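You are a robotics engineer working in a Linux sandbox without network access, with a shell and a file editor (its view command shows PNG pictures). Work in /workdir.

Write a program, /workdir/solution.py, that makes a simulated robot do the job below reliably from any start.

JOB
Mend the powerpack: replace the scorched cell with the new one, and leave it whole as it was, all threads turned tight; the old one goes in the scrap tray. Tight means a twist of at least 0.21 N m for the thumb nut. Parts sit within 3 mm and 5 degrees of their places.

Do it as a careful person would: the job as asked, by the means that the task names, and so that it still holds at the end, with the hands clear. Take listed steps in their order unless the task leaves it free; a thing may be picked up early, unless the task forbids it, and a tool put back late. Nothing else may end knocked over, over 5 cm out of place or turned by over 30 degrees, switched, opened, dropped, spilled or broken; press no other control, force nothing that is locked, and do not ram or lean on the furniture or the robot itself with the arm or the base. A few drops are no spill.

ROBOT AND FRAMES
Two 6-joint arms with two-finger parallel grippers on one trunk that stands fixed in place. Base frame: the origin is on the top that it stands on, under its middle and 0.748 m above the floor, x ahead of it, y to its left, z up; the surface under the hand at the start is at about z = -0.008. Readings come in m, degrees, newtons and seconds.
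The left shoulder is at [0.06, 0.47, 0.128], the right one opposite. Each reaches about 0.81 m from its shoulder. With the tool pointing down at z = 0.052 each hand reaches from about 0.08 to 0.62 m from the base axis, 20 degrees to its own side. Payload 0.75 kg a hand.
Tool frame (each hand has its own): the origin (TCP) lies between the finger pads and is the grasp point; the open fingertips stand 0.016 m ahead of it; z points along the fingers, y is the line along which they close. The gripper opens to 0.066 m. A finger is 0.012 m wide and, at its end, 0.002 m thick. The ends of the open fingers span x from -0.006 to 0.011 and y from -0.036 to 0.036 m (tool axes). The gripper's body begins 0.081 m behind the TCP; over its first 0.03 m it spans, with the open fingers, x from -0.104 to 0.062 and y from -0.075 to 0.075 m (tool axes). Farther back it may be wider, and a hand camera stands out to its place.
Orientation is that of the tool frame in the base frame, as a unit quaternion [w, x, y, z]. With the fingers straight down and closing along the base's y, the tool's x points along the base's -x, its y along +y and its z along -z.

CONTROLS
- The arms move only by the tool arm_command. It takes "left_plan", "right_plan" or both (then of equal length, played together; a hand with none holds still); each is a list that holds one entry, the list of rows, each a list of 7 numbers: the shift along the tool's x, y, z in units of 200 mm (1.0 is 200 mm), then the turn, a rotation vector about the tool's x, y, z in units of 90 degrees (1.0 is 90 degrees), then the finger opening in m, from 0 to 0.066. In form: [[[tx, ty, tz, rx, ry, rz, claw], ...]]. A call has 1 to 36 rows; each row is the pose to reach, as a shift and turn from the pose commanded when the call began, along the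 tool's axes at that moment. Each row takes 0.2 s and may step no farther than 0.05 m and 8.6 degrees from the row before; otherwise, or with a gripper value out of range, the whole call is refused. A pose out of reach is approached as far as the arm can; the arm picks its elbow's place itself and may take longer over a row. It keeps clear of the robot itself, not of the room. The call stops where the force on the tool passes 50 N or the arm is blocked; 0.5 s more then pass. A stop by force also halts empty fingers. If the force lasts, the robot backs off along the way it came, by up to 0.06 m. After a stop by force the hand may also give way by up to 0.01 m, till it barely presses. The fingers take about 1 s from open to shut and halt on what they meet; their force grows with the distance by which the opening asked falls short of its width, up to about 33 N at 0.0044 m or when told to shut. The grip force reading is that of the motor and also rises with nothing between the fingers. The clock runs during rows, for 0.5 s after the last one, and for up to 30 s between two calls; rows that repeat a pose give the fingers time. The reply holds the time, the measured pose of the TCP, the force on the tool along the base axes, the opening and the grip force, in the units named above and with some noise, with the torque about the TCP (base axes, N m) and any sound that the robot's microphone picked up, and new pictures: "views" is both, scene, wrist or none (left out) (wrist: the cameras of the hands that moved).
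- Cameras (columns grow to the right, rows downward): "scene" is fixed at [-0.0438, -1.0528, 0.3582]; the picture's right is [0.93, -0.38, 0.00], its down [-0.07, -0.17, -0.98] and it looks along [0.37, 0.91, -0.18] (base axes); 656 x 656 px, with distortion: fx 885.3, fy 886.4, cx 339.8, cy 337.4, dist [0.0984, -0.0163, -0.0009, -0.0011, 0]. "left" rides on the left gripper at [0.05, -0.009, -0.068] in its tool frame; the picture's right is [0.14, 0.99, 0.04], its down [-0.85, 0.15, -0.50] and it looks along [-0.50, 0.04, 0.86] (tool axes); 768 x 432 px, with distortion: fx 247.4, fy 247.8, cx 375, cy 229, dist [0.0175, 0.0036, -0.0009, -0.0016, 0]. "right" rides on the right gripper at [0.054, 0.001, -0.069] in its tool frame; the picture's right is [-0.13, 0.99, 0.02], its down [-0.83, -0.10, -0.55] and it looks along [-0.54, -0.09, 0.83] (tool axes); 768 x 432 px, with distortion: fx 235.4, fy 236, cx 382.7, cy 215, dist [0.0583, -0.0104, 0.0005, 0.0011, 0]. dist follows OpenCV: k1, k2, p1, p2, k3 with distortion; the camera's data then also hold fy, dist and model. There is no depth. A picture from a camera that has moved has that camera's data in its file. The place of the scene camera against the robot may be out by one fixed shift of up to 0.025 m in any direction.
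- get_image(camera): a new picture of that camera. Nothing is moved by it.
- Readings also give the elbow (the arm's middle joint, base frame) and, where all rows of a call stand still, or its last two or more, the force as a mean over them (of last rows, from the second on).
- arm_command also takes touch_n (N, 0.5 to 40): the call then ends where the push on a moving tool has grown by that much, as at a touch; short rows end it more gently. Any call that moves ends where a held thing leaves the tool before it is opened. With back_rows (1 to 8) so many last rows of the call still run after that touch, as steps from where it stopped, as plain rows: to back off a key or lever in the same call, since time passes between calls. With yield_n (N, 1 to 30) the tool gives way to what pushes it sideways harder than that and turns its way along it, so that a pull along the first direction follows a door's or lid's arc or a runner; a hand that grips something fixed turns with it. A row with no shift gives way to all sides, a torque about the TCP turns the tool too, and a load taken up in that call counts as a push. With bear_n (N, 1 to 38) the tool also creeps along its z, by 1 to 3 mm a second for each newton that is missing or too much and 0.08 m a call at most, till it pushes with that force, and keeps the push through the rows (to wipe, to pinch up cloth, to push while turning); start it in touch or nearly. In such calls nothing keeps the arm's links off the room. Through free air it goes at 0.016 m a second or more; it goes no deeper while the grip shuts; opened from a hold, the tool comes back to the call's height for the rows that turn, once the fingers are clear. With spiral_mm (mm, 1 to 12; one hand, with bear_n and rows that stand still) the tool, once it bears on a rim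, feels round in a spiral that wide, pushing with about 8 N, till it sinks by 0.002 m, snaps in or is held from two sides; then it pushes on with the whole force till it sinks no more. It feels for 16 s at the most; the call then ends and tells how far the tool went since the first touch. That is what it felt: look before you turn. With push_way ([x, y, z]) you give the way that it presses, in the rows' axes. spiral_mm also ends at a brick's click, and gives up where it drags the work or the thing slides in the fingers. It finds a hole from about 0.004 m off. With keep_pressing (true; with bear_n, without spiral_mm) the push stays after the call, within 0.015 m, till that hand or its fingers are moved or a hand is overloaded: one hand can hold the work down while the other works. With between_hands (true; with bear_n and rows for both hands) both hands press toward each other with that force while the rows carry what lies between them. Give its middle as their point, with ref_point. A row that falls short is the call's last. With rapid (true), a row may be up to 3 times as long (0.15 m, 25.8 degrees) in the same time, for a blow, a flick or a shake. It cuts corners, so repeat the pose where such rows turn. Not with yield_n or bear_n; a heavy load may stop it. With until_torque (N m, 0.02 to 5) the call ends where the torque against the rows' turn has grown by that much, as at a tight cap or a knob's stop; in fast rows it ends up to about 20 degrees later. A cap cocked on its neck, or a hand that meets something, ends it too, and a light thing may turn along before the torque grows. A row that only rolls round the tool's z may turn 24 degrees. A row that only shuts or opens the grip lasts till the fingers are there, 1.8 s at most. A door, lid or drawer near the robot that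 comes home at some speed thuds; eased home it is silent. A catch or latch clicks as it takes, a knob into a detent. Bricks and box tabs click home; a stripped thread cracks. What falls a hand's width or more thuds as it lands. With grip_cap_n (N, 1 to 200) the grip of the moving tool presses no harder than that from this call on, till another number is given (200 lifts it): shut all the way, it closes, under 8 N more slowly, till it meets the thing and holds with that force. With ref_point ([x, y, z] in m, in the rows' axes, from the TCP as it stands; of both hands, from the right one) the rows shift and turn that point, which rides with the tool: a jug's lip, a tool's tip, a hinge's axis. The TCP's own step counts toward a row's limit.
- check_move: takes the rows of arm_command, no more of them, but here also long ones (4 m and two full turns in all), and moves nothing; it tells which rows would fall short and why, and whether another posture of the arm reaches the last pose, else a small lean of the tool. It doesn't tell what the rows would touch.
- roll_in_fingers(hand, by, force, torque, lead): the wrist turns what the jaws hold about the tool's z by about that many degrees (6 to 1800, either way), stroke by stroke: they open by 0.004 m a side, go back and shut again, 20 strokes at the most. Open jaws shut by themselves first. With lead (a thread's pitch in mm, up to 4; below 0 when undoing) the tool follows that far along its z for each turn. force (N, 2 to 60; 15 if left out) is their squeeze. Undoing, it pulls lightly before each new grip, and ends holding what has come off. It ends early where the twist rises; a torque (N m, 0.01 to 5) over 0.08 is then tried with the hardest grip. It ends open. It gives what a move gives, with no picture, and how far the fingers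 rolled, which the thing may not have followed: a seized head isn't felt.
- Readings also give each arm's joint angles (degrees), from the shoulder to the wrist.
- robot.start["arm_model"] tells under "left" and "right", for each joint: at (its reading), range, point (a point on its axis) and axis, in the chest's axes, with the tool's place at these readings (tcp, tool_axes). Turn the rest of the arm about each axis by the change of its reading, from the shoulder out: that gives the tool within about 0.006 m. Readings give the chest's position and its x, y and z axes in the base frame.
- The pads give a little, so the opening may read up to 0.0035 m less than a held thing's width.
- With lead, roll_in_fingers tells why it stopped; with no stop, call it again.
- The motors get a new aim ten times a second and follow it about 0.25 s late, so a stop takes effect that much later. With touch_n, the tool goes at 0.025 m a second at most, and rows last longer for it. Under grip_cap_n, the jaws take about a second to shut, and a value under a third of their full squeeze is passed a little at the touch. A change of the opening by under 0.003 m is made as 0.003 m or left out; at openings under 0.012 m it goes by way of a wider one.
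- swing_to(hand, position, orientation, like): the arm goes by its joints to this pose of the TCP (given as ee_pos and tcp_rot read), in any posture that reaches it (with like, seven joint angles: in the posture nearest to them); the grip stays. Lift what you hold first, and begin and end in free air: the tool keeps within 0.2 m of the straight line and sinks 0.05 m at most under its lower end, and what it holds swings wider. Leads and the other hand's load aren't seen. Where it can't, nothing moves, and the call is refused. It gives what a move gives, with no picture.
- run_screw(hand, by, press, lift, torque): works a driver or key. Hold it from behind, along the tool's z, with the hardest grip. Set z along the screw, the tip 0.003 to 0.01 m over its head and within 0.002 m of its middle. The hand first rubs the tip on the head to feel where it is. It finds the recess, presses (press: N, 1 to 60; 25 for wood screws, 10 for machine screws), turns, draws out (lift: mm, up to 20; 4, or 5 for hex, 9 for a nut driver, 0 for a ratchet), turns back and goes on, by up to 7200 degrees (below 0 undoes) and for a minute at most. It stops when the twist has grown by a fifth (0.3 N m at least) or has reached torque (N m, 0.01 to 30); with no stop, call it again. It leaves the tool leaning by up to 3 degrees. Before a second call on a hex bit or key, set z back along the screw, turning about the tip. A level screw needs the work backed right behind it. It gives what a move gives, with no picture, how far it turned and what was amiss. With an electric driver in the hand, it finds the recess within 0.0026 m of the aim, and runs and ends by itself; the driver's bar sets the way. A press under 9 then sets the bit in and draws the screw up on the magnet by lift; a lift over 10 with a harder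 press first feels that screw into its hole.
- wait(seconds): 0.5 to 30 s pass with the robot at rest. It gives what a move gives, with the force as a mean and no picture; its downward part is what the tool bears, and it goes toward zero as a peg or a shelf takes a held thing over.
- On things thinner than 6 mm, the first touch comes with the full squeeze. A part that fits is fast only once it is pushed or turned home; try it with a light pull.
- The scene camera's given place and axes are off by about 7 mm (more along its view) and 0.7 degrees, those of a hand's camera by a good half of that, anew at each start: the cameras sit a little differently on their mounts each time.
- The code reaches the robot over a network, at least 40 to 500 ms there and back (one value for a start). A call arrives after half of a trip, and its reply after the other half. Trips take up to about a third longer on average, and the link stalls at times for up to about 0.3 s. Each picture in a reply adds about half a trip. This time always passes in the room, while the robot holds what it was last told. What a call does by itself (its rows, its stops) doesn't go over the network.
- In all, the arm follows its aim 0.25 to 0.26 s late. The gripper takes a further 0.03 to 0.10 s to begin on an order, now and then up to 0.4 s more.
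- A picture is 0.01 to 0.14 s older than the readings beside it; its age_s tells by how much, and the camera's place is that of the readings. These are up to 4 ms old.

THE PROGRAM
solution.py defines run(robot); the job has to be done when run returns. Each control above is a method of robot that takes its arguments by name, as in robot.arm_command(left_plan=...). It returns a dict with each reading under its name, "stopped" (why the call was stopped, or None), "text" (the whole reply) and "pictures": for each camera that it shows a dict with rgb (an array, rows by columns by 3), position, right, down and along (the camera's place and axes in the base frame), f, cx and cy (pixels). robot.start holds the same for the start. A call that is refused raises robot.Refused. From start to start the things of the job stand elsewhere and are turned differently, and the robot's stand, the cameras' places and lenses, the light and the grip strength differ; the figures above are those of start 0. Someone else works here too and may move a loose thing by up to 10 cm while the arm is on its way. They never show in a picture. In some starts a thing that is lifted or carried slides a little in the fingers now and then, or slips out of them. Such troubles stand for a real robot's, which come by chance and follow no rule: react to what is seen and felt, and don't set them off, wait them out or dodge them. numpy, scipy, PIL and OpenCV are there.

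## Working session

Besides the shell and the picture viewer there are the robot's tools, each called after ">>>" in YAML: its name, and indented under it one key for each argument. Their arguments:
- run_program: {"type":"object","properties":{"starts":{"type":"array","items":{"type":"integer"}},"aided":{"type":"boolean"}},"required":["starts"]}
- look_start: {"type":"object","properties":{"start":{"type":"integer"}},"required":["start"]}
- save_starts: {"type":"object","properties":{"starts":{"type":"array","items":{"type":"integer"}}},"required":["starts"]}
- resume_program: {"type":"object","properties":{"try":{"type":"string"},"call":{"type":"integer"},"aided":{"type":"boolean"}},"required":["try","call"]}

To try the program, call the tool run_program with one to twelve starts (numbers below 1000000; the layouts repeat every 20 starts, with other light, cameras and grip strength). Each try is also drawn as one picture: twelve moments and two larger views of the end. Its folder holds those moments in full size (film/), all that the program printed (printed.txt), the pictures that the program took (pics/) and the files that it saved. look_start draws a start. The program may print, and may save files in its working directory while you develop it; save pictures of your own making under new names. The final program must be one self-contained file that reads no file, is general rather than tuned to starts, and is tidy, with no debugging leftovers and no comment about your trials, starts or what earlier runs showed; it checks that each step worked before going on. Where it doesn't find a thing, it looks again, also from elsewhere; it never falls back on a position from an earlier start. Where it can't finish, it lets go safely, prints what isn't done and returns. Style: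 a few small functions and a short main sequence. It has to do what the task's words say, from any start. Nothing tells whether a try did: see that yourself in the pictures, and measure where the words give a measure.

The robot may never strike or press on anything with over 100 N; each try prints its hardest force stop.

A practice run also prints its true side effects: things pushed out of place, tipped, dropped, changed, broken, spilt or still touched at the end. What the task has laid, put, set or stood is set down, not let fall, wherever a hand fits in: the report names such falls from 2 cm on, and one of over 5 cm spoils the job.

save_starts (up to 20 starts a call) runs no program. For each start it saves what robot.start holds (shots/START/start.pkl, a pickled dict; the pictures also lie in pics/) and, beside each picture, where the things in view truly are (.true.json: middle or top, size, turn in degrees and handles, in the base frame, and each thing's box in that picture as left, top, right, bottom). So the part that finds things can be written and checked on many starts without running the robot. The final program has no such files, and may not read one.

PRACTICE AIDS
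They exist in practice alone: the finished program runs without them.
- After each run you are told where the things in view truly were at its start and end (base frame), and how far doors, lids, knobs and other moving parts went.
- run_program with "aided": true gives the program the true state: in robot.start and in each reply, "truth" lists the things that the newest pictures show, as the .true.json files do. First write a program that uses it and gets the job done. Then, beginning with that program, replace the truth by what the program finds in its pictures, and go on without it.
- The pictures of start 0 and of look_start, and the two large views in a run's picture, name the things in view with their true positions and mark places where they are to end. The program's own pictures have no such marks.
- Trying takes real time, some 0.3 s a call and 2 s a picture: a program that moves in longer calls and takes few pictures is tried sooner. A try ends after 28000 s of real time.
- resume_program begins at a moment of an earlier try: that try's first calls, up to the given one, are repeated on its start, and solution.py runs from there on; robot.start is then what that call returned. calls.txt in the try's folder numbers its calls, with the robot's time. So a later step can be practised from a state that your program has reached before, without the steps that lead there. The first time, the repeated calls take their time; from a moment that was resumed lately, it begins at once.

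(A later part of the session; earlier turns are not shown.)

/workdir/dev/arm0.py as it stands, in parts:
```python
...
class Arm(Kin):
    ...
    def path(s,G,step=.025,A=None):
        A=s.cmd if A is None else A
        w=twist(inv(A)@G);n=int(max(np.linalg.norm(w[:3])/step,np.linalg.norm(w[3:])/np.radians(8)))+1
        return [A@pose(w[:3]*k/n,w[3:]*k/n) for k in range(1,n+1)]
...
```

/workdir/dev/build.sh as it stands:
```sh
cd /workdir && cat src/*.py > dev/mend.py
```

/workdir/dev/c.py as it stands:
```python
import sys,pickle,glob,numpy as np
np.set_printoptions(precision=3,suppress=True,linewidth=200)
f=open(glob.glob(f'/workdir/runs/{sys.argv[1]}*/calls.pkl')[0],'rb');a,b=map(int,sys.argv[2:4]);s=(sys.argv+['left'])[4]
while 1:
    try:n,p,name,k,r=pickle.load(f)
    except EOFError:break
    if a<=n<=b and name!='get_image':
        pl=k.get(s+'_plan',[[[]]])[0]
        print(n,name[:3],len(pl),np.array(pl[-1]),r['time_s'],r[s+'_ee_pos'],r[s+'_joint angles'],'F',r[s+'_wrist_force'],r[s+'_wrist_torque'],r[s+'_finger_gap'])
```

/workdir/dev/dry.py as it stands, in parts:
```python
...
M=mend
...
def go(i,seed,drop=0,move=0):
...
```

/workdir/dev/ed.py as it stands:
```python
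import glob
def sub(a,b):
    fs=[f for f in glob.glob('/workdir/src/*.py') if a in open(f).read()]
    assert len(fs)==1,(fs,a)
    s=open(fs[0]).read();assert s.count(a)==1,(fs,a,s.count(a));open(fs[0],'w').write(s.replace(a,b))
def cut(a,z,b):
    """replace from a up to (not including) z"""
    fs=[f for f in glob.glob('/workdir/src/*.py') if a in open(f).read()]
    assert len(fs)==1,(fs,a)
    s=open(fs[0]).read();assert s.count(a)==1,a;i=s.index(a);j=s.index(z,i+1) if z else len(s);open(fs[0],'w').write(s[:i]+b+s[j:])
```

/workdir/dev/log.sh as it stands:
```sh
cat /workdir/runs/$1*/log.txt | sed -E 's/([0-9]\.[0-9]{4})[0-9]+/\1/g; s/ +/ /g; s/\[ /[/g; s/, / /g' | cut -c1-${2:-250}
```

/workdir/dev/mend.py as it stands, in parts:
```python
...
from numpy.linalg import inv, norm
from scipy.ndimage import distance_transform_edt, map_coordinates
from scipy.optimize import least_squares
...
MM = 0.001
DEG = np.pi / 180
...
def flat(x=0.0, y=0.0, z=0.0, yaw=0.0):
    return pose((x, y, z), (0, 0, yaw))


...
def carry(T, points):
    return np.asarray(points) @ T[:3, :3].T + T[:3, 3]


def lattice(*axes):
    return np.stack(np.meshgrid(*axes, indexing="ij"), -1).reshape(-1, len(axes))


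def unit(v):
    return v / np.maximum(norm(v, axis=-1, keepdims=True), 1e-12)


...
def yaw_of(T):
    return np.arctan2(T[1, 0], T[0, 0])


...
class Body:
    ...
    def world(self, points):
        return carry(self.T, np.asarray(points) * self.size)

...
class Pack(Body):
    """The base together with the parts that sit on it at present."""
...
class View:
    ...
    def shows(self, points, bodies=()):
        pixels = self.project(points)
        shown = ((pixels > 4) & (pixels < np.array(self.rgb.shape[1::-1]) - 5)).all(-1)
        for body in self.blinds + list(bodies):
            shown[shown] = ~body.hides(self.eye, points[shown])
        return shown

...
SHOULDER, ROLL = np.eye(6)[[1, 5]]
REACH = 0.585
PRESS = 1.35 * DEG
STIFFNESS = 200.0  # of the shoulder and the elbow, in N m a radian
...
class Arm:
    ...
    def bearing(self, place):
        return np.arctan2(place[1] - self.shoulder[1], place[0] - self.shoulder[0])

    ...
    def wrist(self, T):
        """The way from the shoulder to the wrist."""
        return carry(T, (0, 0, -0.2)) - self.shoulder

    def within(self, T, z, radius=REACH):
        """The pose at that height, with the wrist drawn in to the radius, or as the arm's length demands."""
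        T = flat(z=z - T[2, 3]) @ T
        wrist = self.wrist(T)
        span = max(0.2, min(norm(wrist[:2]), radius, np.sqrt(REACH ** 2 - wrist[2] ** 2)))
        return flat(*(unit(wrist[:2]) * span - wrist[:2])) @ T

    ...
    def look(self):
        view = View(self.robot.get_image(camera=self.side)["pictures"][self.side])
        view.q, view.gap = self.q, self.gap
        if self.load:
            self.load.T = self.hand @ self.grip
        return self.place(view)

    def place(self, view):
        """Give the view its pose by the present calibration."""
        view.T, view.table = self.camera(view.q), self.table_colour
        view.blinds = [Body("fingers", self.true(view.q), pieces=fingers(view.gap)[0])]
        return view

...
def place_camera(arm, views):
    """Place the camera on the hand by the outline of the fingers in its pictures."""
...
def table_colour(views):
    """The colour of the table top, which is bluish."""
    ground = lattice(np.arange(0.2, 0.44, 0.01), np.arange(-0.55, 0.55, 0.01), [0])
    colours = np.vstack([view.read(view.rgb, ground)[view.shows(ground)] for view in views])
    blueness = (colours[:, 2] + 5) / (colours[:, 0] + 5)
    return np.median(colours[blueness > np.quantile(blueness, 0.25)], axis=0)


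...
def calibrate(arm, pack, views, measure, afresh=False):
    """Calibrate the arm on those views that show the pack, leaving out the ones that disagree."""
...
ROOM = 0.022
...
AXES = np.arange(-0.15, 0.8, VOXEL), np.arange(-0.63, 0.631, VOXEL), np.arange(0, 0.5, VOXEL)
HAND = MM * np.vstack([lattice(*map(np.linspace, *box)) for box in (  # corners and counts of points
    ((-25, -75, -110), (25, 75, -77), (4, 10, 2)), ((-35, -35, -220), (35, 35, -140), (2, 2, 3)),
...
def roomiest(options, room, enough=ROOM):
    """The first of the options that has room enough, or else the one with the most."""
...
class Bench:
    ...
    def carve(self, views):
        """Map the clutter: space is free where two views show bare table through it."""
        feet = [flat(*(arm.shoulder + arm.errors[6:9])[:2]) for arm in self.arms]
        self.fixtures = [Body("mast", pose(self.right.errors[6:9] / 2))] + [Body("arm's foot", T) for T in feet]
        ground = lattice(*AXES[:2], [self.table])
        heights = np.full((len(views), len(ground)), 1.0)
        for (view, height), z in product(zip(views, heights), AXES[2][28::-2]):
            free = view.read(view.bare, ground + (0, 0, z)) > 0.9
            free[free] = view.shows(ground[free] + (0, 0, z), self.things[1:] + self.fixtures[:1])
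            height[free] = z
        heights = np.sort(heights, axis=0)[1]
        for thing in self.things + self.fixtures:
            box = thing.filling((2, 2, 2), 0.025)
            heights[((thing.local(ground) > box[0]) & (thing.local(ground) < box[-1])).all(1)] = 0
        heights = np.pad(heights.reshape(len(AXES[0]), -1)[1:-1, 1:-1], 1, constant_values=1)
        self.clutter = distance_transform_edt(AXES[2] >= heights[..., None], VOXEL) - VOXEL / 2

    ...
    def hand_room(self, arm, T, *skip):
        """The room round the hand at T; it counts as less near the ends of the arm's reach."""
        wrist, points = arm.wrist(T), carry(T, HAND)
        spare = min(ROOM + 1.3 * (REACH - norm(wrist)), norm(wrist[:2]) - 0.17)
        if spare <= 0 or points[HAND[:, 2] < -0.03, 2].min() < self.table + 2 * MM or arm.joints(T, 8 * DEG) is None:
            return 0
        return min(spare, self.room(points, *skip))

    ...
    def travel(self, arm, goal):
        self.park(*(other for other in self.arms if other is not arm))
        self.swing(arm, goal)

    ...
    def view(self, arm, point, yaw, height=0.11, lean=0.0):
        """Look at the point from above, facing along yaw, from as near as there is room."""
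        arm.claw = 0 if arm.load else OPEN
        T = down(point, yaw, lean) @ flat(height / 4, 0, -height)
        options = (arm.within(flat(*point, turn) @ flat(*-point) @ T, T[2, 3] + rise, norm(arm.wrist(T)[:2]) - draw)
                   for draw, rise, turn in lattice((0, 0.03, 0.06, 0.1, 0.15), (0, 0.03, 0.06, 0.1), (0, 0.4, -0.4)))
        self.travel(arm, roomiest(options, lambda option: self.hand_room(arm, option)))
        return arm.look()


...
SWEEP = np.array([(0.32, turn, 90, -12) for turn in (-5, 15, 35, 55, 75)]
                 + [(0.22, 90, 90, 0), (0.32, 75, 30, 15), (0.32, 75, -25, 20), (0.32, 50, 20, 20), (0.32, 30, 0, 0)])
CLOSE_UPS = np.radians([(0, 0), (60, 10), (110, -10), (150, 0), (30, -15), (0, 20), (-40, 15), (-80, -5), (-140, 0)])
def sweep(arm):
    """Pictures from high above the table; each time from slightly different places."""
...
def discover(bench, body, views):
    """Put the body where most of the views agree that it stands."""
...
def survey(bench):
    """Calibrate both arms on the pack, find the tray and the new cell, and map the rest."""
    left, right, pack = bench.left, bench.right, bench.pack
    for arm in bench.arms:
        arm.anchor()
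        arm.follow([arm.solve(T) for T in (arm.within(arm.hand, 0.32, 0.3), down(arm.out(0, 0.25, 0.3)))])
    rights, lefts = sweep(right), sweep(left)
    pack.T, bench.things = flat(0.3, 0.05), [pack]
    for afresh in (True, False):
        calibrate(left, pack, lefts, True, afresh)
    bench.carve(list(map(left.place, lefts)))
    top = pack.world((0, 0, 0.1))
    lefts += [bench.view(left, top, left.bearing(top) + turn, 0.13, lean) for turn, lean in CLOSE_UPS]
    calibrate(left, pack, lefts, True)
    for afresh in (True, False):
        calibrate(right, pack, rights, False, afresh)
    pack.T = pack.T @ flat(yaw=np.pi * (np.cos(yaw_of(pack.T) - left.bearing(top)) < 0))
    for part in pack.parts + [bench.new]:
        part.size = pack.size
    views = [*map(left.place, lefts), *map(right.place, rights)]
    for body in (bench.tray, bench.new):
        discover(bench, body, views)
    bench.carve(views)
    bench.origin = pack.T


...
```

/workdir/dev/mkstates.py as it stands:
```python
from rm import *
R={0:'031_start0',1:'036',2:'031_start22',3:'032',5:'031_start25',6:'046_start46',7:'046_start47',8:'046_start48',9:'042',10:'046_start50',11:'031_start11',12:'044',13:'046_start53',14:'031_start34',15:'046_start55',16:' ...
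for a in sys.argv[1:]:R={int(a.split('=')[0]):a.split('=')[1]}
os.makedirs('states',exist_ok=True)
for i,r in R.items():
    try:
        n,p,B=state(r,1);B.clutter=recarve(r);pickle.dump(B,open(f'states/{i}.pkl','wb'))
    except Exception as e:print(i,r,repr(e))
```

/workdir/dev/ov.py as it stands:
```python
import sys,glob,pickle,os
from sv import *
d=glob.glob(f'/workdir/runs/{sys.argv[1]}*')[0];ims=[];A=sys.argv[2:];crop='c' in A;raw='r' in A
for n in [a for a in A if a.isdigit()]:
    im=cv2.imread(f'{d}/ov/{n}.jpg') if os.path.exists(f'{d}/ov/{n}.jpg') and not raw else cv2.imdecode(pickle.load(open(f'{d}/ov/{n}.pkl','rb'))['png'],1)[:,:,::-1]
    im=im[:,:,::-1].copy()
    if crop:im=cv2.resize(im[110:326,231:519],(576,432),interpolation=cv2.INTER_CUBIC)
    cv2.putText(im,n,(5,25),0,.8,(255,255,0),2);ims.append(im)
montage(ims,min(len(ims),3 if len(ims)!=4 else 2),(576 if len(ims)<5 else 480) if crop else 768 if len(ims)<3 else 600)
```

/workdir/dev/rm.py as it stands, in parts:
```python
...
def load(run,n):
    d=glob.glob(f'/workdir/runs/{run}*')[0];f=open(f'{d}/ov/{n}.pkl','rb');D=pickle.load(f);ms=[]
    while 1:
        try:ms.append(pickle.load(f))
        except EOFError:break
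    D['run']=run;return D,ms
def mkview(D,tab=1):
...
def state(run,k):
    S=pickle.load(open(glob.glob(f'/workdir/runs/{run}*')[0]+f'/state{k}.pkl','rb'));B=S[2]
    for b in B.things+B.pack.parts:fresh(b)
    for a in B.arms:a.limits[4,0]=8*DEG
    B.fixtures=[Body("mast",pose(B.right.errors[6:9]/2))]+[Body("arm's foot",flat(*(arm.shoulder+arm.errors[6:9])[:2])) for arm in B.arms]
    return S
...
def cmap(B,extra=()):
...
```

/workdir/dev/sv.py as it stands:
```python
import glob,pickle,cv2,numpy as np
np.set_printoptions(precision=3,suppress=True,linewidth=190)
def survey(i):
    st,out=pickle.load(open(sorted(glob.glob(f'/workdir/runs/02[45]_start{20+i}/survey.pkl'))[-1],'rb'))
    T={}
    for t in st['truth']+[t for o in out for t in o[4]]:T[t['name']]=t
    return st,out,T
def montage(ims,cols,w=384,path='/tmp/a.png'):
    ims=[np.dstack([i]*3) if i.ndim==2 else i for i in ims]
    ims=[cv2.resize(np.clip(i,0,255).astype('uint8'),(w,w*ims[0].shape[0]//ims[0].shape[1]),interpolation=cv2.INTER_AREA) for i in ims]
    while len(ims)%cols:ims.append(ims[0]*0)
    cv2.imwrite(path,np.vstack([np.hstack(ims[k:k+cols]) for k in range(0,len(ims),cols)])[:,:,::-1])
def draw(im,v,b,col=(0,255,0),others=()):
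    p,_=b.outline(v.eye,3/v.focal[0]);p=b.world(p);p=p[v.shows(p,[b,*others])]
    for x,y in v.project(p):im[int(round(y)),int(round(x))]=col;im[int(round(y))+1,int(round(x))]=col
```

>>> run_program:
  starts: [40,42,44,45,51,54,57,58]
  aided: true

```text
start 40: the program ran to its end; ended at 200 s after 76 calls; force stops 0; side effects: none; picture: runs/047_start40/film.png
truly, at the start (base frame, m): powerpack base middle [0.36, 0.121, 0.056], turned -78.0 degrees; cell middle [0.404, -0.053, 0.024], turned 66.0 degrees; pack hood middle [0.36, 0.121, 0.051], turned -78.0 degrees; carrying handle middle [0.36, 0.121, 0.118], turned -78.0 degrees; thumb nut middle [0.341, 0.207, 0.117], turned -78.0 degrees; thumb nut middle [0.379, 0.035, 0.117], turned -78.0 degrees; pack scrap top [0.503, -0.176, -0.005], turned -84.0 degrees; mug middle [0.134, -0.137, 0.039], turned 141.0 degrees; scrap tray middle [0.503, -0.176, 0.006], turned -84.0 degrees; leaflet middle [0.62, 0.21, 0.118], turned -72.0 degrees
truly, at the end (base frame, m): powerpack base middle [0.341, 0.14, 0.056], turned -78.0 degrees; cell middle [0.404, -0.053, 0.024], turned 66.0 degrees; pack hood middle [0.341, 0.14, 0.051], turned -78.0 degrees; carrying handle middle [0.341, 0.14, 0.118], turned -78.0 degrees; thumb nut middle [0.322, 0.226, 0.117], turned -78.0 degrees; thumb nut middle [0.36, 0.054, 0.117], turned -78.0 degrees; pack scrap top [0.503, -0.176, -0.005], turned -84.0 degrees; leaflet middle [0.62, 0.21, 0.118], turned -72.0 degrees; mug middle [0.134, -0.137, 0.039], turned 141.0 degrees; scrap tray middle [0.503, -0.176, 0.006], turned -84.0 degrees

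start 42: the program ran to its end; ended at 246 s after 112 calls; force stops 0; side effects: none; picture: runs/047_start42/film.png
truly, at the start (base frame, m): powerpack base middle [0.257, 0.17, 0.059], turned -61.0 degrees; cell middle [0.174, 0.049, 0.026], turned -28.0 degrees; pack hood middle [0.257, 0.17, 0.054], turned -61.0 degrees; carrying handle middle [0.257, 0.17, 0.121], turned -61.0 degrees; thumb nut middle [0.214, 0.249, 0.122], turned 93.0 degrees; thumb nut middle [0.301, 0.092, 0.121], turned -61.0 degrees; pack scrap top [0.386, -0.036, -0.003], turned -27.0 degrees; leaflet middle [0.6, 0.124, 0.126], turned -83.0 degrees
truly, at the end (base frame, m): powerpack base middle [0.257, 0.17, 0.059], turned -61.0 degrees; cell middle [0.174, 0.049, 0.026], turned -28.0 degrees; pack hood middle [0.257, 0.17, 0.054], turned -61.0 degrees; carrying handle middle [0.257, 0.17, 0.121], turned -61.0 degrees; thumb nut middle [0.214, 0.249, 0.122], turned 93.0 degrees; thumb nut middle [0.301, 0.092, 0.121], turned -61.0 degrees; scrap tray middle [0.386, -0.036, 0.008], turned -27.0 degrees; leaflet middle [0.6, 0.124, 0.126], turned -83.0 degrees; mug middle [0.039, -0.244, 0.041], turned -134.0 degrees
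survey: there is no room for the hand
survey: there is no room for the hand
dev abort

start 44: the program ran to its end; ended at 212 s after 76 calls; force stops 0; side effects: none; picture: runs/047_start44/film.png
truly, at the start (base frame, m): powerpack base middle [0.278, 0.263, 0.057], turned -46.0 degrees; cell middle [0.297, 0.119, 0.025], turned 135.0 degrees; pack hood middle [0.278, 0.263, 0.051], turned -46.0 degrees; carrying handle middle [0.278, 0.263, 0.117], turned -46.0 degrees; thumb nut middle [0.218, 0.325, 0.117], turned 148.0 degrees; thumb nut middle [0.338, 0.2, 0.116], turned -46.0 degrees; pack scrap top [0.229, -0.027, -0.003], turned 1.0 degrees
truly, at the end (base frame, m): powerpack base middle [0.279, 0.243, 0.057], turned -46.0 degrees; cell middle [0.297, 0.119, 0.025], turned 135.0 degrees; pack hood middle [0.279, 0.243, 0.051], turned -46.0 degrees; carrying handle middle [0.279, 0.243, 0.117], turned -46.0 degrees; thumb nut middle [0.219, 0.305, 0.117], turned 148.0 degrees; thumb nut middle [0.339, 0.181, 0.116], turned -46.0 degrees; pack scrap top [0.229, -0.027, -0.003], turned 1.0 degrees; scrap tray middle [0.229, -0.027, 0.007], turned 1.0 degrees; leaflet middle [0.556, 0.022, 0.117], turned -111.0 degrees

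start 45: the program ran to its end; ended at 263 s after 116 calls; force stops 0; side effects: none; picture: runs/047_start45/film.png
truly, at the start (base frame, m): powerpack base middle [0.187, 0.163, 0.063], turned -20.0 degrees; cell middle [0.219, -0.055, 0.03], turned 176.0 degrees; pack hood middle [0.187, 0.163, 0.058], turned -20.0 degrees; carrying handle middle [0.187, 0.163, 0.127], turned -20.0 degrees; thumb nut middle [0.102, 0.195, 0.126], turned -20.0 degrees; thumb nut middle [0.273, 0.131, 0.128], turned -80.0 degrees; pack scrap top [0.33, -0.115, 0.0], turned 12.0 degrees
truly, at the end (base frame, m): powerpack base middle [0.187, 0.163, 0.063], turned -20.0 degrees; cell middle [0.219, -0.055, 0.03], turned 176.0 degrees; pack hood middle [0.187, 0.163, 0.058], turned -20.0 degrees; carrying handle middle [0.187, 0.163, 0.127], turned -20.0 degrees; thumb nut middle [0.102, 0.195, 0.126], turned -20.0 degrees; thumb nut middle [0.273, 0.131, 0.128], turned -80.0 degrees; pack scrap top [0.33, -0.115, 0.0], turned 12.0 degrees; leaflet middle [0.529, 0.058, 0.136], turned -82.0 degrees; scrap tray middle [0.33, -0.115, 0.01], turned 12.0 degrees
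survey: stopped in row 12 (left hand): the arm was blocked (upper arm on something outside); the commanded pose is now the measured one
survey: stopped in row 12 (left hand): the arm was blocked (upper arm on something outside); the commanded pose is now the measured one
dev abort

start 51: the program ran to its end; ended at 181 s after 66 calls; force stops 0; side effects: none; picture: runs/047_start51/film.png
truly, at the start (base frame, m): powerpack base middle [0.173, 0.128, 0.054], turned -126.0 degrees; cell middle [0.236, -0.13, 0.023], turned 9.0 degrees; pack hood middle [0.173, 0.128, 0.049], turned -126.0 degrees; carrying handle middle [0.173, 0.128, 0.112], turned -126.0 degrees; thumb nut middle [0.223, 0.195, 0.113], turned 4.0 degrees; thumb nut middle [0.124, 0.061, 0.111], turned -126.0 degrees; pack scrap top [0.299, -0.233, -0.004], turned -91.0 degrees; scrap tray middle [0.299, -0.233, 0.007], turned -91.0 degrees; leaflet middle [0.484, 0.096, 0.116], turned -101.0 degrees
truly, at the end (base frame, m): powerpack base middle [0.173, 0.128, 0.054], turned -126.0 degrees; cell middle [0.236, -0.13, 0.023], turned 9.0 degrees; pack hood middle [0.173, 0.128, 0.049], turned -126.0 degrees; carrying handle middle [0.173, 0.128, 0.112], turned -126.0 degrees; thumb nut middle [0.223, 0.195, 0.113], turned 4.0 degrees; thumb nut middle [0.124, 0.061, 0.111], turned -126.0 degrees; pack scrap top [0.299, -0.233, -0.004], turned -91.0 degrees; leaflet middle [0.484, 0.096, 0.116], turned -101.0 degrees; scrap tray middle [0.299, -0.233, 0.007], turned -91.0 degrees

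start 54: the program ran to its end; ended at 176 s after 66 calls; force stops 0; side effects: none; picture: runs/047_start54/film.png
truly, at the start (base frame, m): powerpack base middle [0.397, 0.13, 0.06], turned -124.0 degrees; cell middle [0.109, 0.007, 0.028], turned -130.0 degrees; pack hood middle [0.397, 0.13, 0.055], turned -124.0 degrees; carrying handle middle [0.397, 0.13, 0.121], turned -124.0 degrees; thumb nut middle [0.446, 0.202, 0.121], turned 27.0 degrees; thumb nut middle [0.349, 0.057, 0.121], turned -124.0 degrees; pack scrap top [0.427, -0.186, 0.0], turned -88.0 degrees; scrap tray middle [0.427, -0.186, 0.01], turned -88.0 degrees; leaflet middle [0.616, -0.078, 0.125], turned -85.0 degrees; mug middle [0.041, -0.177, 0.044], turned -148.0 degrees
truly, at the end (base frame, m): powerpack base middle [0.397, 0.13, 0.06], turned -124.0 degrees; cell middle [0.109, 0.007, 0.028], turned -130.0 degrees; pack hood middle [0.397, 0.13, 0.055], turned -124.0 degrees; carrying handle middle [0.397, 0.13, 0.121], turned -124.0 degrees; thumb nut middle [0.446, 0.202, 0.121], turned 27.0 degrees; thumb nut middle [0.349, 0.057, 0.121], turned -124.0 degrees; pack scrap top [0.427, -0.186, 0.0], turned -88.0 degrees; leaflet middle [0.616, -0.078, 0.125], turned -85.0 degrees; scrap tray middle [0.427, -0.186, 0.01], turned -88.0 degrees

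start 57: the program ran to its end; ended at 228 s after 80 calls; force stops 0; side effects: none; picture: runs/047_start57/film.png
truly, at the start (base frame, m): powerpack base middle [0.316, -0.011, 0.06], turned -98.0 degrees; cell middle [0.073, -0.294, 0.025], turned 7.0 degrees; pack hood middle [0.316, -0.011, 0.054], turned -98.0 degrees; carrying handle middle [0.316, -0.011, 0.126], turned -98.0 degrees; thumb nut middle [0.328, 0.083, 0.127], turned 132.0 degrees; thumb nut middle [0.303, -0.104, 0.125], turned -98.0 degrees; pack scrap top [0.177, -0.03, -0.006], turned 123.0 degrees; scrap tray middle [0.177, -0.03, 0.005], turned 123.0 degrees; leaflet middle [0.579, -0.003, 0.121], turned -96.0 degrees; mug middle [-0.016, -0.24, 0.038], turned 174.0 degrees
truly, at the end (base frame, m): powerpack base middle [0.276, 0.112, 0.06], turned -52.0 degrees; cell middle [0.073, -0.294, 0.025], turned 7.0 degrees; pack hood middle [0.275, 0.112, 0.054], turned -52.0 degrees; carrying handle middle [0.275, 0.112, 0.126], turned -52.0 degrees; thumb nut middle [0.218, 0.187, 0.127], turned 178.0 degrees; thumb nut middle [0.334, 0.037, 0.125], turned -52.0 degrees; pack scrap top [0.177, -0.03, -0.006], turned 123.0 degrees; scrap tray middle [0.177, -0.03, 0.005], turned 123.0 degrees; leaflet middle [0.579, -0.003, 0.121], turned -96.0 degrees

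start 58: the program ran to its end; ended at 204 s after 67 calls; force stops 0; side effects: none; picture: runs/047_start58/film.png
truly, at the start (base frame, m): powerpack base middle [0.243, 0.078, 0.062], turned -30.0 degrees; cell middle [0.146, -0.199, 0.03], turned 156.0 degrees; pack hood middle [0.243, 0.078, 0.057], turned -30.0 degrees; carrying handle middle [0.243, 0.078, 0.122], turned -30.0 degrees; thumb nut middle [0.168, 0.121, 0.122], turned -158.0 degrees; thumb nut middle [0.319, 0.035, 0.122], turned -30.0 degrees; pack scrap top [0.422, -0.133, 0.002], turned -58.0 degrees; scrap tray middle [0.422, -0.133, 0.012], turned -58.0 degrees; leaflet middle [0.591, 0.076, 0.134], turned -87.0 degrees; mug middle [0.024, -0.163, 0.046], turned -138.0 degrees
truly, at the end (base frame, m): powerpack base middle [0.243, 0.078, 0.062], turned -30.0 degrees; cell middle [0.146, -0.199, 0.03], turned 156.0 degrees; pack hood middle [0.243, 0.078, 0.057], turned -30.0 degrees; carrying handle middle [0.243, 0.078, 0.122], turned -30.0 degrees; thumb nut middle [0.168, 0.121, 0.122], turned -158.0 degrees; thumb nut middle [0.319, 0.035, 0.122], turned -30.0 degrees; pack scrap top [0.422, -0.133, 0.002], turned -58.0 degrees; mug middle [0.024, -0.163, 0.046], turned -138.0 degrees; scrap tray middle [0.422, -0.133, 0.012], turned -58.0 degrees; leaflet middle [0.591, 0.076, 0.134], turned -87.0 degrees
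```

```bash
cd /workdir/dev; sh log.sh 047_start45 200 | grep -v adjust | head -12;  sh log.sh 047_start42 200 | grep -v adjust | head -8; python c.py 047_start45 46 60 | cut -c1-200; python - <<'E'
from rm import *
B=state('047_start40',1)[2];print(B.left.limits/DEG,B.left.points*1e3,B.left.zero/DEG)
E
python ov.py 047_start45 16 25 r
```

```text
[0 p0] === STEP 0 survey t0 cpu0
[25 p10] place_camera [58.7 6. -78.2] given [54.7 2.1 -71.8]
[46 p20] place_camera [49.3 -2.3 -62.6] given [51.4 -1.9 -68.2]
[46 p20] calibrate [-0. -0.1 -0.1 0.3 -0.5 0.3] [0. 0. 0.1 -0.5 0.1 -0. ] [-0. 0.1 -0. ] s1.035 [187.1 160.9 -0.9 0. 0. -20.7] err[0.1 -2.1 3.1] tilt0 [1.036]
[46 p20] calibrate [0. -0. 0.1 0.2 -0.7 0.6] [-0. -0. 0.3 0.6 -0.1 0.1] [-0.1 0. -0. ] s1.038 [188.8 161.3 -3. 0. 0. -20.5] err[1.8 -1.7 1. ] tilt0 [1.036]
[57 p25] arm_command STOP the left upper arm leant on something up to 53 N | hardest press of base trunk or arm so far: 52 N | stopped in row 12 (left hand): the arm was blocked (upper arm on somethin
[58 p25] swing_to the left upper arm leant on something up to 9 N | hardest press of base trunk or arm so far: 52 N
[58 p25] SAID survey: stopped in row 12 (left hand): the arm was blocked (upper arm on something outside); the commanded pose is now the measured one
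[59 p25] swing_to hardest press of base trunk or arm so far: 52 N
[60 p25] arm_command hardest press of base trunk or arm so far: 52 N
[61 p25] swing_to hardest press of base trunk or arm so far: 52 N
[62 p25] arm_command hardest press of base trunk or arm so far: 52 N
[0 p0] === STEP 0 survey t0 cpu0
[25 p10] place_camera [48.5 6.3 -71.7] given [47.2 3.3 -69.9]
[46 p20] place_camera [57.5 -11.7 -78.8] given [51.7 -7.6 -71.5]
[46 p20] calibrate [0. -0.3 -0.3 0.4 0.1 1.9] [-0. 0. 0.1 0. 0. -0. ] [-0. 0.1 -0. ] s1.016 [256.5 169.1 -1. 0. 0. -61.3] err[-0.5 -0.9 6. ] tilt0 [1.018]
[46 p20] calibrate [-0. -0.5 0. 0.3 -0.1 1.8] [0. 0. 0.1 -0.2 0. 0.1] [0. 0. -0.] s1.014 [256.5 170.5 -1. 0. 0. -61.2] err[-0.5 0.5 6. ] tilt0 [1.018]
[56 p25] SAID survey: there is no room for the hand
[81 p35] place_camera [48.5 6.6 -71.6] given [47.2 3.3 -69.9]
[102 p45] place_camera [57.5 -11.7 -78.8] given [51.7 -7.6 -71.5]
46 arm 12 [ 0.536  0.618  0.092 -0.006 -0.008 -0.333  0.066] 86.2 [0.3107, 0.4707, 0.3001] [-0.1, -18.8, 0.0, 95.6, -0.1, 103.5, 0.1] F [8.7, -0.6, 6.7] [0.03, 0.29, 0.01] 0.066
47 arm 23 [ 0.674 -1.377  0.316  0.015  0.003  0.759  0.066] 107.4 [0.1762, 0.1925, 0.2304] [67.4, -10.5, 0.0, 101.2, -0.2, 90.2, -0.7] F [5.1, -9.1, 4.5] [0.28, 0.11, 0.03] 0.066
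49 arm 18 [-0.031 -0.229  0.039 -0.058 -0.099 -0.668  0.066] 112.0 [0.1347, 0.1708, 0.2239] [82.3, -11.2, 0.0, 103.7, -9.8, 85.6, 74.9] F [1.6, -9.2, 5.0] [0.3, 0.09, 0.11] 0.066
51 arm 16 [-0.255 -0.054  0.002 -0.008  0.209 -0.558  0.066] 116.1 [0.182, 0.1574, 0.2356] [62.9, -6.2, 0.0, 96.3, 9.8, 87.9, 104.6] F [-4.1, 6.1, -3.1] [0.09, -0.02, -0.06] 0.066
53 arm 14 [ 0.069 -0.097  0.049  0.037 -0.112 -0.442  0.066] 119.8 [0.185, 0.1312, 0.2326] [69.9, 0.6, 0.0, 88.5, -0.2, 91.3, 151.8] F [0.5, -1.5, 4.8] [0.25, 0.15, 0.01] 0.066
55 arm 29 [-0.154 -0.014 -0.036 -0.17   0.107  1.326  0.066] 126.6 [0.1907, 0.1611, 0.2357] [63.2, 4.6, 0.0, 84.3, 6.7, 105.1, 26.3] F [-2.1, 4.7, -2.4] [0.01, -0.07, -0.02] 0.066
57 arm 15 [ 0.274  0.168  0.192  0.009 -0.388  0.34   0.066] 129.8 [0.1671, 0.2138, 0.2328] [66.7, -23.9, 0.0, 113.7, 0.8, 77.2, 4.1] F [-0.3, 3.7, -6.2] [-0.28, -0.07, -0.01] 0.066
58 swi 1 [] 130.6 [0.1669, 0.2136, 0.2329] [66.7, -23.9, 0.0, 113.7, 0.9, 77.3, 4.0] F [0.9, -0.2, 2.8] [-0.09, 0.01, -0.01] 0.066
59 swi 1 [] 131.5 [0.1669, 0.2136, 0.2329] [66.7, -23.9, 0.0, 113.7, 0.9, 77.3, 4.0] F [0.0, 0.4, 2.8] [-0.08, 0.0, -0.03] 0.066
60 arm 21 [ 0.719  1.204 -0.549 -0.092  0.129 -0.687  0.066] 136.4 [0.3081, 0.4715, 0.3003] [-0.1, -19.0, 0.0, 95.7, -0.3, 104.1, -0.8] F [1.9, -1.2, 3.3] [-0.02, -0.11, -0.01] 0.066
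[[-175.  175.]
 [-104.   70.]
 [   2.  178.]
 [-175.  175.]
 [   8.  126.]
 [-175.  175.]] [[ 60.  470.1  80.1]
 [ 60.  470.1 128.1]
 [109.3 412.3 424.4]
 [238.5 260.8 443.6]
 [303.1 185.1 453.2]
 [301.5 187.  253.4]] [49.5  3.2 81.3 -0.  96.2 49.5]
```

View /workdir/runs/047_start45/film.png

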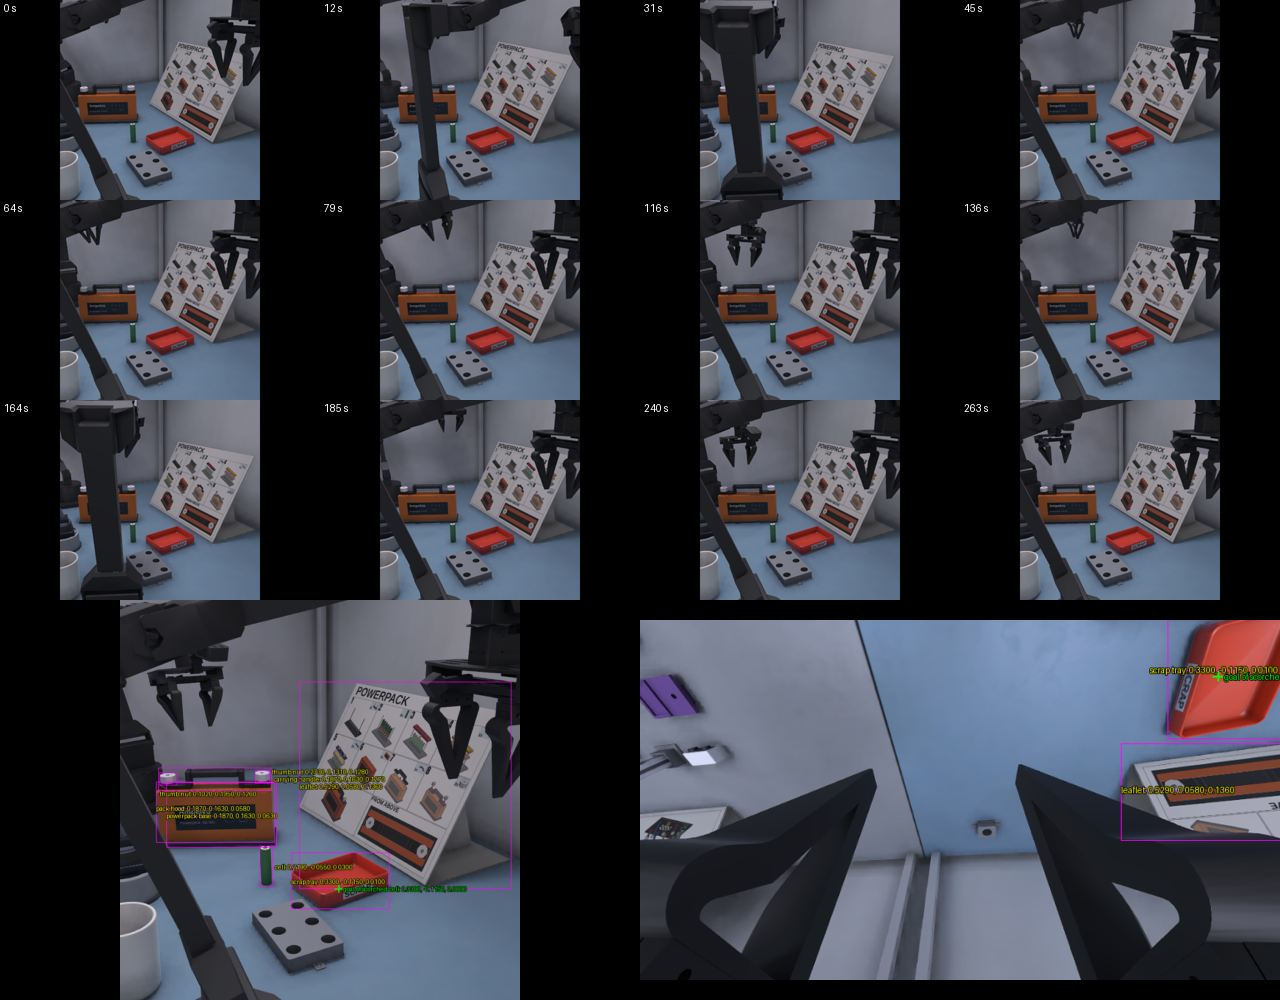

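```bash
cd /workdir/dev; grep -l "leant" ../runs/*/log.txt ../runs/*/calls.txt ../runs/*/printed.txt 2>/dev/null; python - <<'E'
from rm import *
for d in sorted(glob.glob('/workdir/runs/04[2-7]_*')):
    f=open(d+'/calls.pkl','rb');best={}
    while 1:
        try:n,p,name,k,r=pickle.load(f)
        except EOFError:break
        for s in('left','right'):
            if s+'_elbow' in r:
                e=r[s+'_elbow']
                if abs(e[1])>abs(best.get(s,[0,0])[1]):best[s]=e+r[s+'_joint angles'][:2]
    print(os.path.basename(d),best)
ims=[mkview(load('047_start45',k)[0],0).picture['rgb'] for k in (7,8,17,18,11,16)]
montage([255*(i[::-1,::-1]/255)**.7 for i in ims],3,520)
E
```

```text
../runs/047_start45/log.txt
042_start49 {'left': [0.06, 0.5339, 0.4271, 89.8, -23.4], 'right': [0.0601, -0.5269, 0.4288, 90.1, -21.9]}
043_start49 {'left': [0.0181, 0.47, 0.431, 0.1, -19.2], 'right': [0.0289, -0.4721, 0.4319, 3.9, -17.0]}
044_start52 {'left': [0.06, 0.534, 0.4269, 90.2, -23.3], 'right': [0.0601, -0.5269, 0.428, 90.1, -22.0]}
045_start52 {'left': [0.255, 0.4829, 0.363, -3.7, 28.5], 'right': [0.019, -0.47, 0.431, 0.0, -18.9]}
046_start44 {'left': [0.06, 0.5348, 0.4269, 90.1, -23.5], 'right': [0.06, -0.54, 0.4261, 90.1, -24.4]}
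046_start46 {'left': [0.0601, 0.536, 0.427, 89.9, -23.6], 'right': [0.0601, -0.5261, 0.4289, 90.1, -21.7]}
046_start47 {'left': [0.06, 0.536, 0.427, 90.3, -23.7], 'right': [0.06, -0.526, 0.429, 90.2, -21.7]}
046_start48 {'left': [0.0601, 0.534, 0.4269, 90.1, -23.3], 'right': [0.06, -0.5271, 0.429, 90.2, -21.9]}
046_start50 {'left': [0.06, 0.535, 0.4272, 90.0, -23.4], 'right': [0.0601, -0.5259, 0.429, 89.9, -21.7]}
046_start53 {'left': [0.0238, 0.546, 0.4221, 64.7, -27.2], 'right': [0.0598, -0.5282, 0.428, 89.9, -22.1]}
046_start55 {'left': [0.0609, 0.535, 0.4271, 90.5, -23.5], 'right': [0.0599, -0.5269, 0.429, 90.1, -22.0]}
046_start56 {'left': [0.06, 0.5351, 0.4269, 90.1, -23.5], 'right': [0.0601, -0.526, 0.4289, 90.4, -21.9]}
046_start59 {'left': [0.0601, 0.5361, 0.4271, 89.9, -23.7], 'right': [0.06, -0.5281, 0.4282, 89.9, -22.1]}
047_start40 {'left': [0.06, 0.5349, 0.427, 89.9, -23.5], 'right': [0.0601, -0.5259, 0.429, 90.2, -21.8]}
047_start42 {'left': [0.06, 0.5339, 0.4268, 89.8, -23.4], 'right': [0.0601, -0.5339, 0.4271, 90.0, -23.3]}
047_start44 {'left': [0.06, 0.5339, 0.427, 89.9, -23.4], 'right': [0.0598, -0.5259, 0.4291, 90.0, -21.8]}
047_start45 {'left': [0.06, 0.535, 0.4271, 89.8, -23.4], 'right': [0.0601, -0.526, 0.4289, 90.2, -21.9]}
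047_start51 {'left': [0.0361, 0.544, 0.4239, 72.3, -25.9], 'right': [0.0599, -0.5261, 0.4289, 90.3, -21.7]}
047_start54 {'left': [0.0602, 0.536, 0.427, 90.2, -23.6], 'right': [0.06, -0.5281, 0.428, 89.9, -22.3]}
047_start57 {'left': [0.0598, 0.535, 0.4268, 89.9, -23.4], 'right': [0.06, -0.527, 0.4291, 90.3, -21.9]}
047_start58 {'left': [0.0601, 0.5341, 0.4269, 90.0, -23.4], 'right': [0.06, -0.5272, 0.4291, 90.1, -21.9]}
```

View /tmp/a.png

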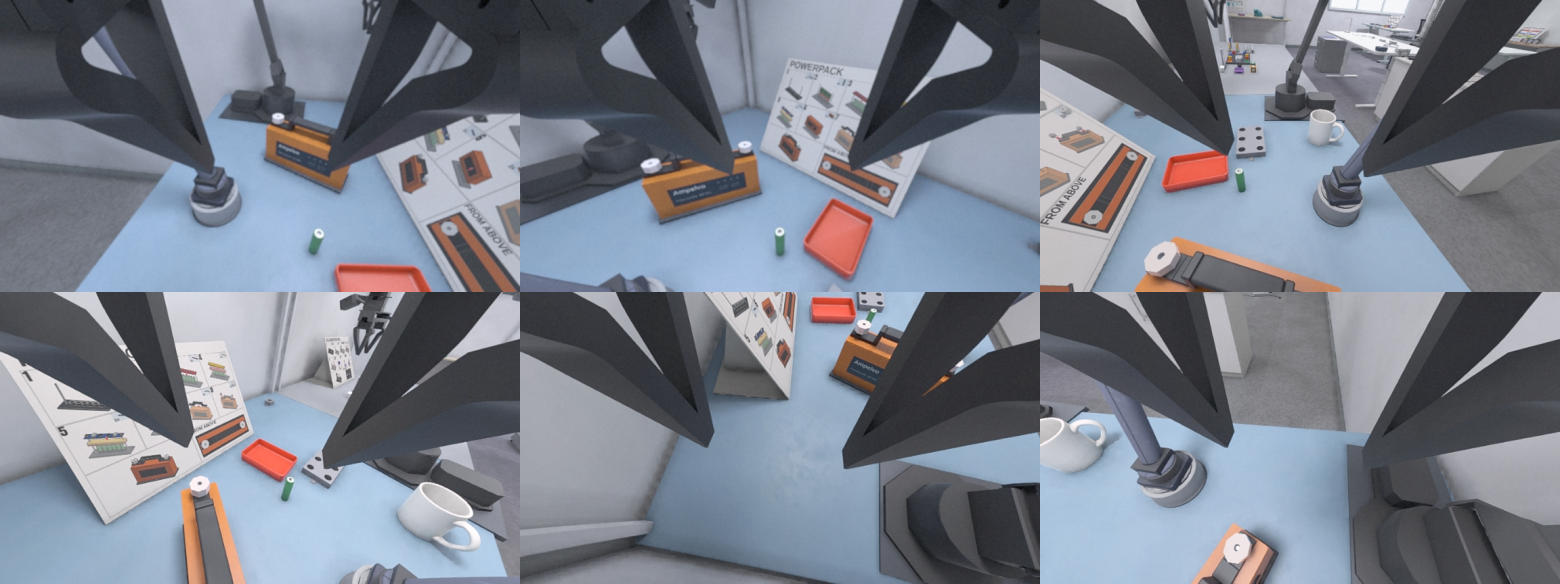

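```bash
cd /workdir/dev; python - <<'E'
from ed import *
sub("REACH = 0.585\n","NEAR, REACH = 0.25, 0.585  # of the wrist from the shoulder; any nearer, and the elbow swings out behind the table\n")
sub("span = max(0.2, min(","span = max(NEAR, min(")
sub("spare = min(ROOM + 1.3 * (REACH - norm(wrist)), norm(wrist[:2]) - 0.17)","spare = ROOM + min(1.3 * (REACH - norm(wrist)), 2 * (norm(wrist[:2]) - NEAR)) + MM")
sub("[(0.22, 90, 90, 0),","[(0.25, 90, 90, 0),")
cut('''        options = (arm.within(flat(*point, turn)''','''        return arm.look()''','''        options = (arm.within(flat(*point, turn + veer) @ flat(*-point) @ T, T[2, 3] + rise, norm(arm.wrist(T)[:2]) - draw)
                   for veer, draw, rise, turn in DETOURS)

        def room(option):
            sight = unit(carry(inv(option @ arm.mount), point)) @ (0, -0.2, 0.98)
            return min(self.hand_room(arm, option), ROOM + 0.05 * (sight - 0.9))

        self.travel(arm, roomiest(options, room))
''')
sub('''HAND = MM *''','''DETOURS = lattice((0, 1.2, -1.2, 2.4, -2.4), (0, 0.03, 0.06, 0.1, 0.15, -0.05), (0, 0.03, 0.06, 0.1), (0, 0.4, -0.4))
HAND = MM *''')
E
sh build.sh; for a in 0=047_start40 4=047_start44 11=047_start51 14=047_start54 17=047_start57 18=047_start58; do python mkstates.py $a; done
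cat > resurvey.py <<'E'
"""rebuild a bench from sweep pictures only"""
from rm import *
def resurvey(run,extra=()):
    B=pickle.load(open('states/0.pkl','rb'));B.pack=pack=Pack();B.origin=None;V={}
    for a,ks in((B.right,range(1,11)),(B.left,[*range(11,21),*extra])):
        V[a]=vs=[mkview(load(run,k)[0],0) for k in ks];a.errors=np.zeros(15);a.mount=inv(vs[0].hand)@vs[0].T
        place_camera(a,vs[:10:2]);a.table_colour=table_colour(vs[:10])
    pack.T,B.things=flat(.3,.05),[pack]
    for f in(True,False):calibrate(B.left,pack,V[B.left],True,f)
    B.carve(list(map(B.left.place,V[B.left][:10])));m=cmap(B)
    for f in(True,False):calibrate(B.right,pack,V[B.right],False,f)
    pack.T=pack.T@flat(yaw=np.pi*(np.cos(yaw_of(pack.T)-B.left.bearing(pack.T[:3,3]))<0))
    for p in pack.parts+[B.new]:p.size=pack.size
    views=[a.place(v) for a in B.arms for v in V[a]]
    for b in(B.tray,B.new):discover(B,b,views)
    B.carve(views);B.origin=pack.T;return B,m
if __name__=='__main__':
    ims=[]
    for i,r in((2,'047_start42'),(5,'047_start45')):
        B,m=resurvey(r,range(21,26));pickle.dump(B,open(f'states/{i}.pkl','wb'));ims+=[m,cmap(B)]
    montage(ims,2,600)
E
python resurvey.py
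```

```text
(no output)
```

View /tmp/a.png

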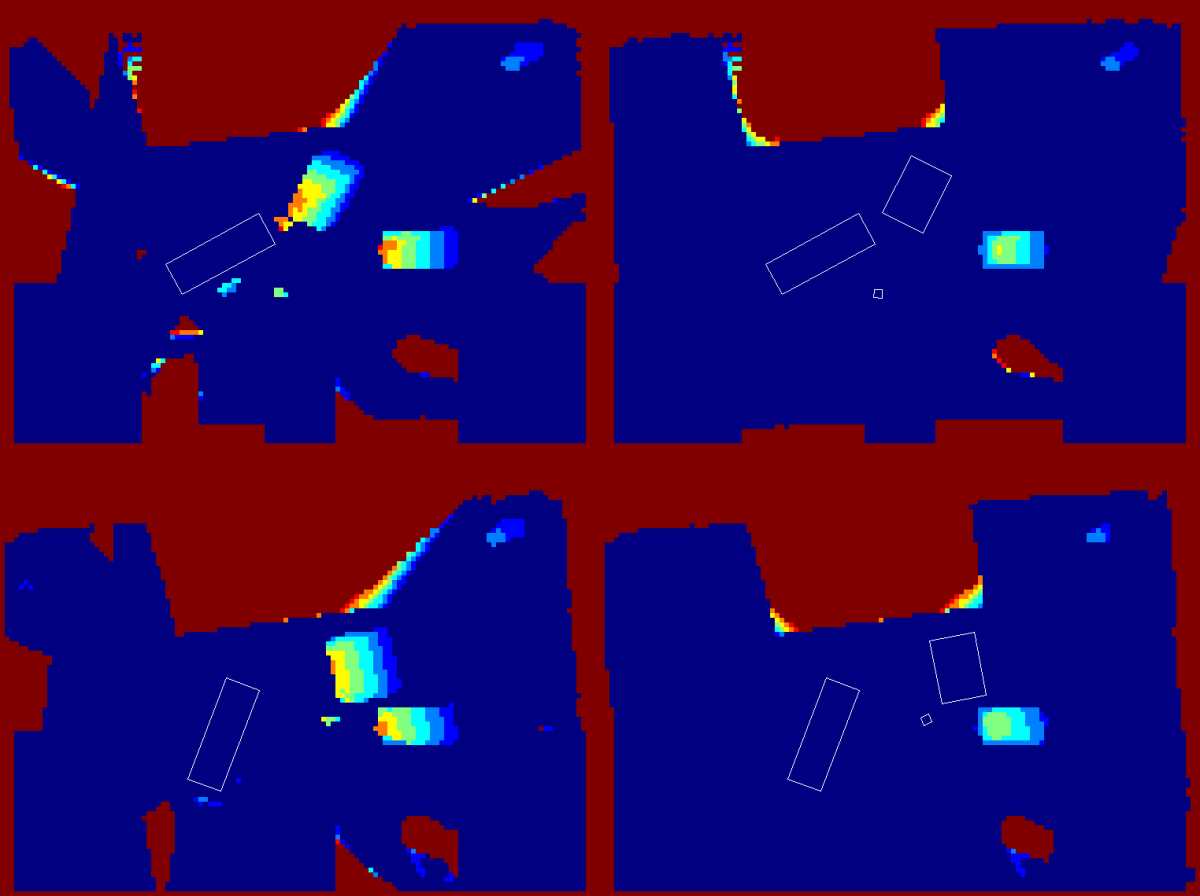

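```bash
cd /workdir/dev; python - <<'E'
from ed import *
cut('''    rights, lefts = sweep(right), sweep(left)''','''    pack.T = pack.T @ flat(yaw=np.pi * (np.cos''','''    rights, lefts = sweep(right), sweep(left)
    pack.T, bench.things = flat(0.3, 0.05), [pack]

    def calibrate_both(*rounds):
        for (arm, views), afresh in product([(left, lefts), (right, rights)], rounds):
            calibrate(arm, pack, views, arm is left, afresh)
        return [*map(left.place, lefts), *map(right.place, rights)]

    bench.carve(calibrate_both(True, False))
    top = pack.world((0, 0, 0.1))
    lefts += [bench.view(left, top, left.bearing(top) + turn, 0.13, lean) for turn, lean in CLOSE_UPS]
    views = calibrate_both(False)
''')
sub('''    views = [*map(left.place, lefts), *map(right.place, rights)]
    for body''','''    for body''')
sub('''        self.clutter = distance''','''        heights = np.minimum(heights, np.maximum(grey_opening(heights, 3), 0.08))  # thin spikes are mere blind spots
        self.clutter = distance''')
sub("distance_transform_edt, map_coordinates","distance_transform_edt, grey_opening, map_coordinates")
E
sh build.sh; cat > dry.sh <<'E'
export OMP_NUM_THREADS=1 OPENBLAS_NUM_THREADS=1; cd /workdir/dev; sh build.sh; (python dry.py "range(0,20,2)" "$@" > /tmp/d1 2>&1 & python dry.py "range(1,20,2)" "$@" >/tmp/d2 2>&1; wait); cat /tmp/d1 /tmp/d2 | sort -n | tr -s ' '
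E
sh dry.sh "[0]"
```

```text
0 0 ok 18s rows 2171 looks 94 least -5 scrap old cell right [ 309. -475. 310.] [] 0 
1 0 ok 19s rows 2126 looks 90 least -3 put on hood left [362. 311. 337.] [] 0 
2 0 ok 15s rows 2044 looks 86 least 1 scrap old cell left [224. 228. 61.] [] 0 
3 0 ok 19s rows 2383 looks 90 least 1 put on handle left [281. 130. 89.] [] 0 
4 0 ok 10s rows 1693 looks 86 least 2 put on handle left [300. 226. 90.] [] 0 
5 0 ok 19s rows 1942 looks 86 least -5 bring pack into reach left [392. 121. 236.] [] 0 
6 0 ok 26s rows 2021 looks 90 least 2 put on handle left [169. 98. 95.] [] 0 
7 0 ok 18s rows 2235 looks 90 least -5 scrap old cell right [ 302. -476. 308.] [] 0 
8 0 FAIL 53s rows 1752 looks 99 least 0 fit new cell right [ 310. -470. 327.] ['put on bar: the left hand cannot get at the bar'] 0 []
9 0 ok 12s rows 2130 looks 90 least -5 scrap old cell right [ 301. -472. 309.] [] 0 
10 0 ok 21s rows 2664 looks 94 least 0 put on handle left [206. 72. 100.] [] 0 
11 0 ok 19s rows 2378 looks 90 least 0 scrap old cell left [131. 77. 55.] [] 0 
12 0 ok 10s rows 1980 looks 90 least 0 put on handle left [277. 162. 94.] [] 0 
13 0 ok 21s rows 2058 looks 86 least 3 put on handle left [129. 120. 86.] [] 0 
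14 0 ok 10s rows 2187 looks 86 least 2 put on handle left [409. 141. 92.] [] 0 
15 0 ok 20s rows 2413 looks 90 least 0 scrap old cell left [238. 8. 61.] [] 0 
16 0 ok 14s rows 2598 looks 94 least 2 put on handle left [302. 59. 91.] [] 0 
17 0 ok 18s rows 2297 looks 90 least -5 fit new cell right [ 94. -246. 327.] [] 0 
18 0 ok 12s rows 1956 looks 90 least -5 scrap old cell right [ 336. -462. 307.] [] 0 
19 0 ok 12s rows 2291 looks 90 least 2 put on handle left [393. 140. 95.] [] 0 
```

```bash
cd /workdir/dev; sed -i "s/^R={.*/R={0:'047_start40',1:'036',3:'032',4:'047_start44',6:'046_start46',7:'046_start47',8:'046_start48',9:'042',10:'046_start50',11:'047_start51',12:'044',13:'046_start53',14:'047_start54',15:'046_start55',16:'046_start56',17:'047_start57',18:'047_start58',19:'046_start59'}/" mkstates.py; python mkstates.py; cat > drymap.py <<'E'
from dry import *
import dry
ims=[];so=M.fit_new_cell
def fit_new_cell(B):
    im=cmap(B).copy();cv2.putText(im,str(i),(10,60),0,2,(255,255,255),3);ims.append(im);raise Abort
M.fit_new_cell=fit_new_cell
for i in eval(sys.argv[1]):go(i,0)
montage(ims,4 if len(ims)>6 else min(3,len(ims)),380)
E
python drymap.py "range(20)" >/dev/null
```

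```text
(no output)
```

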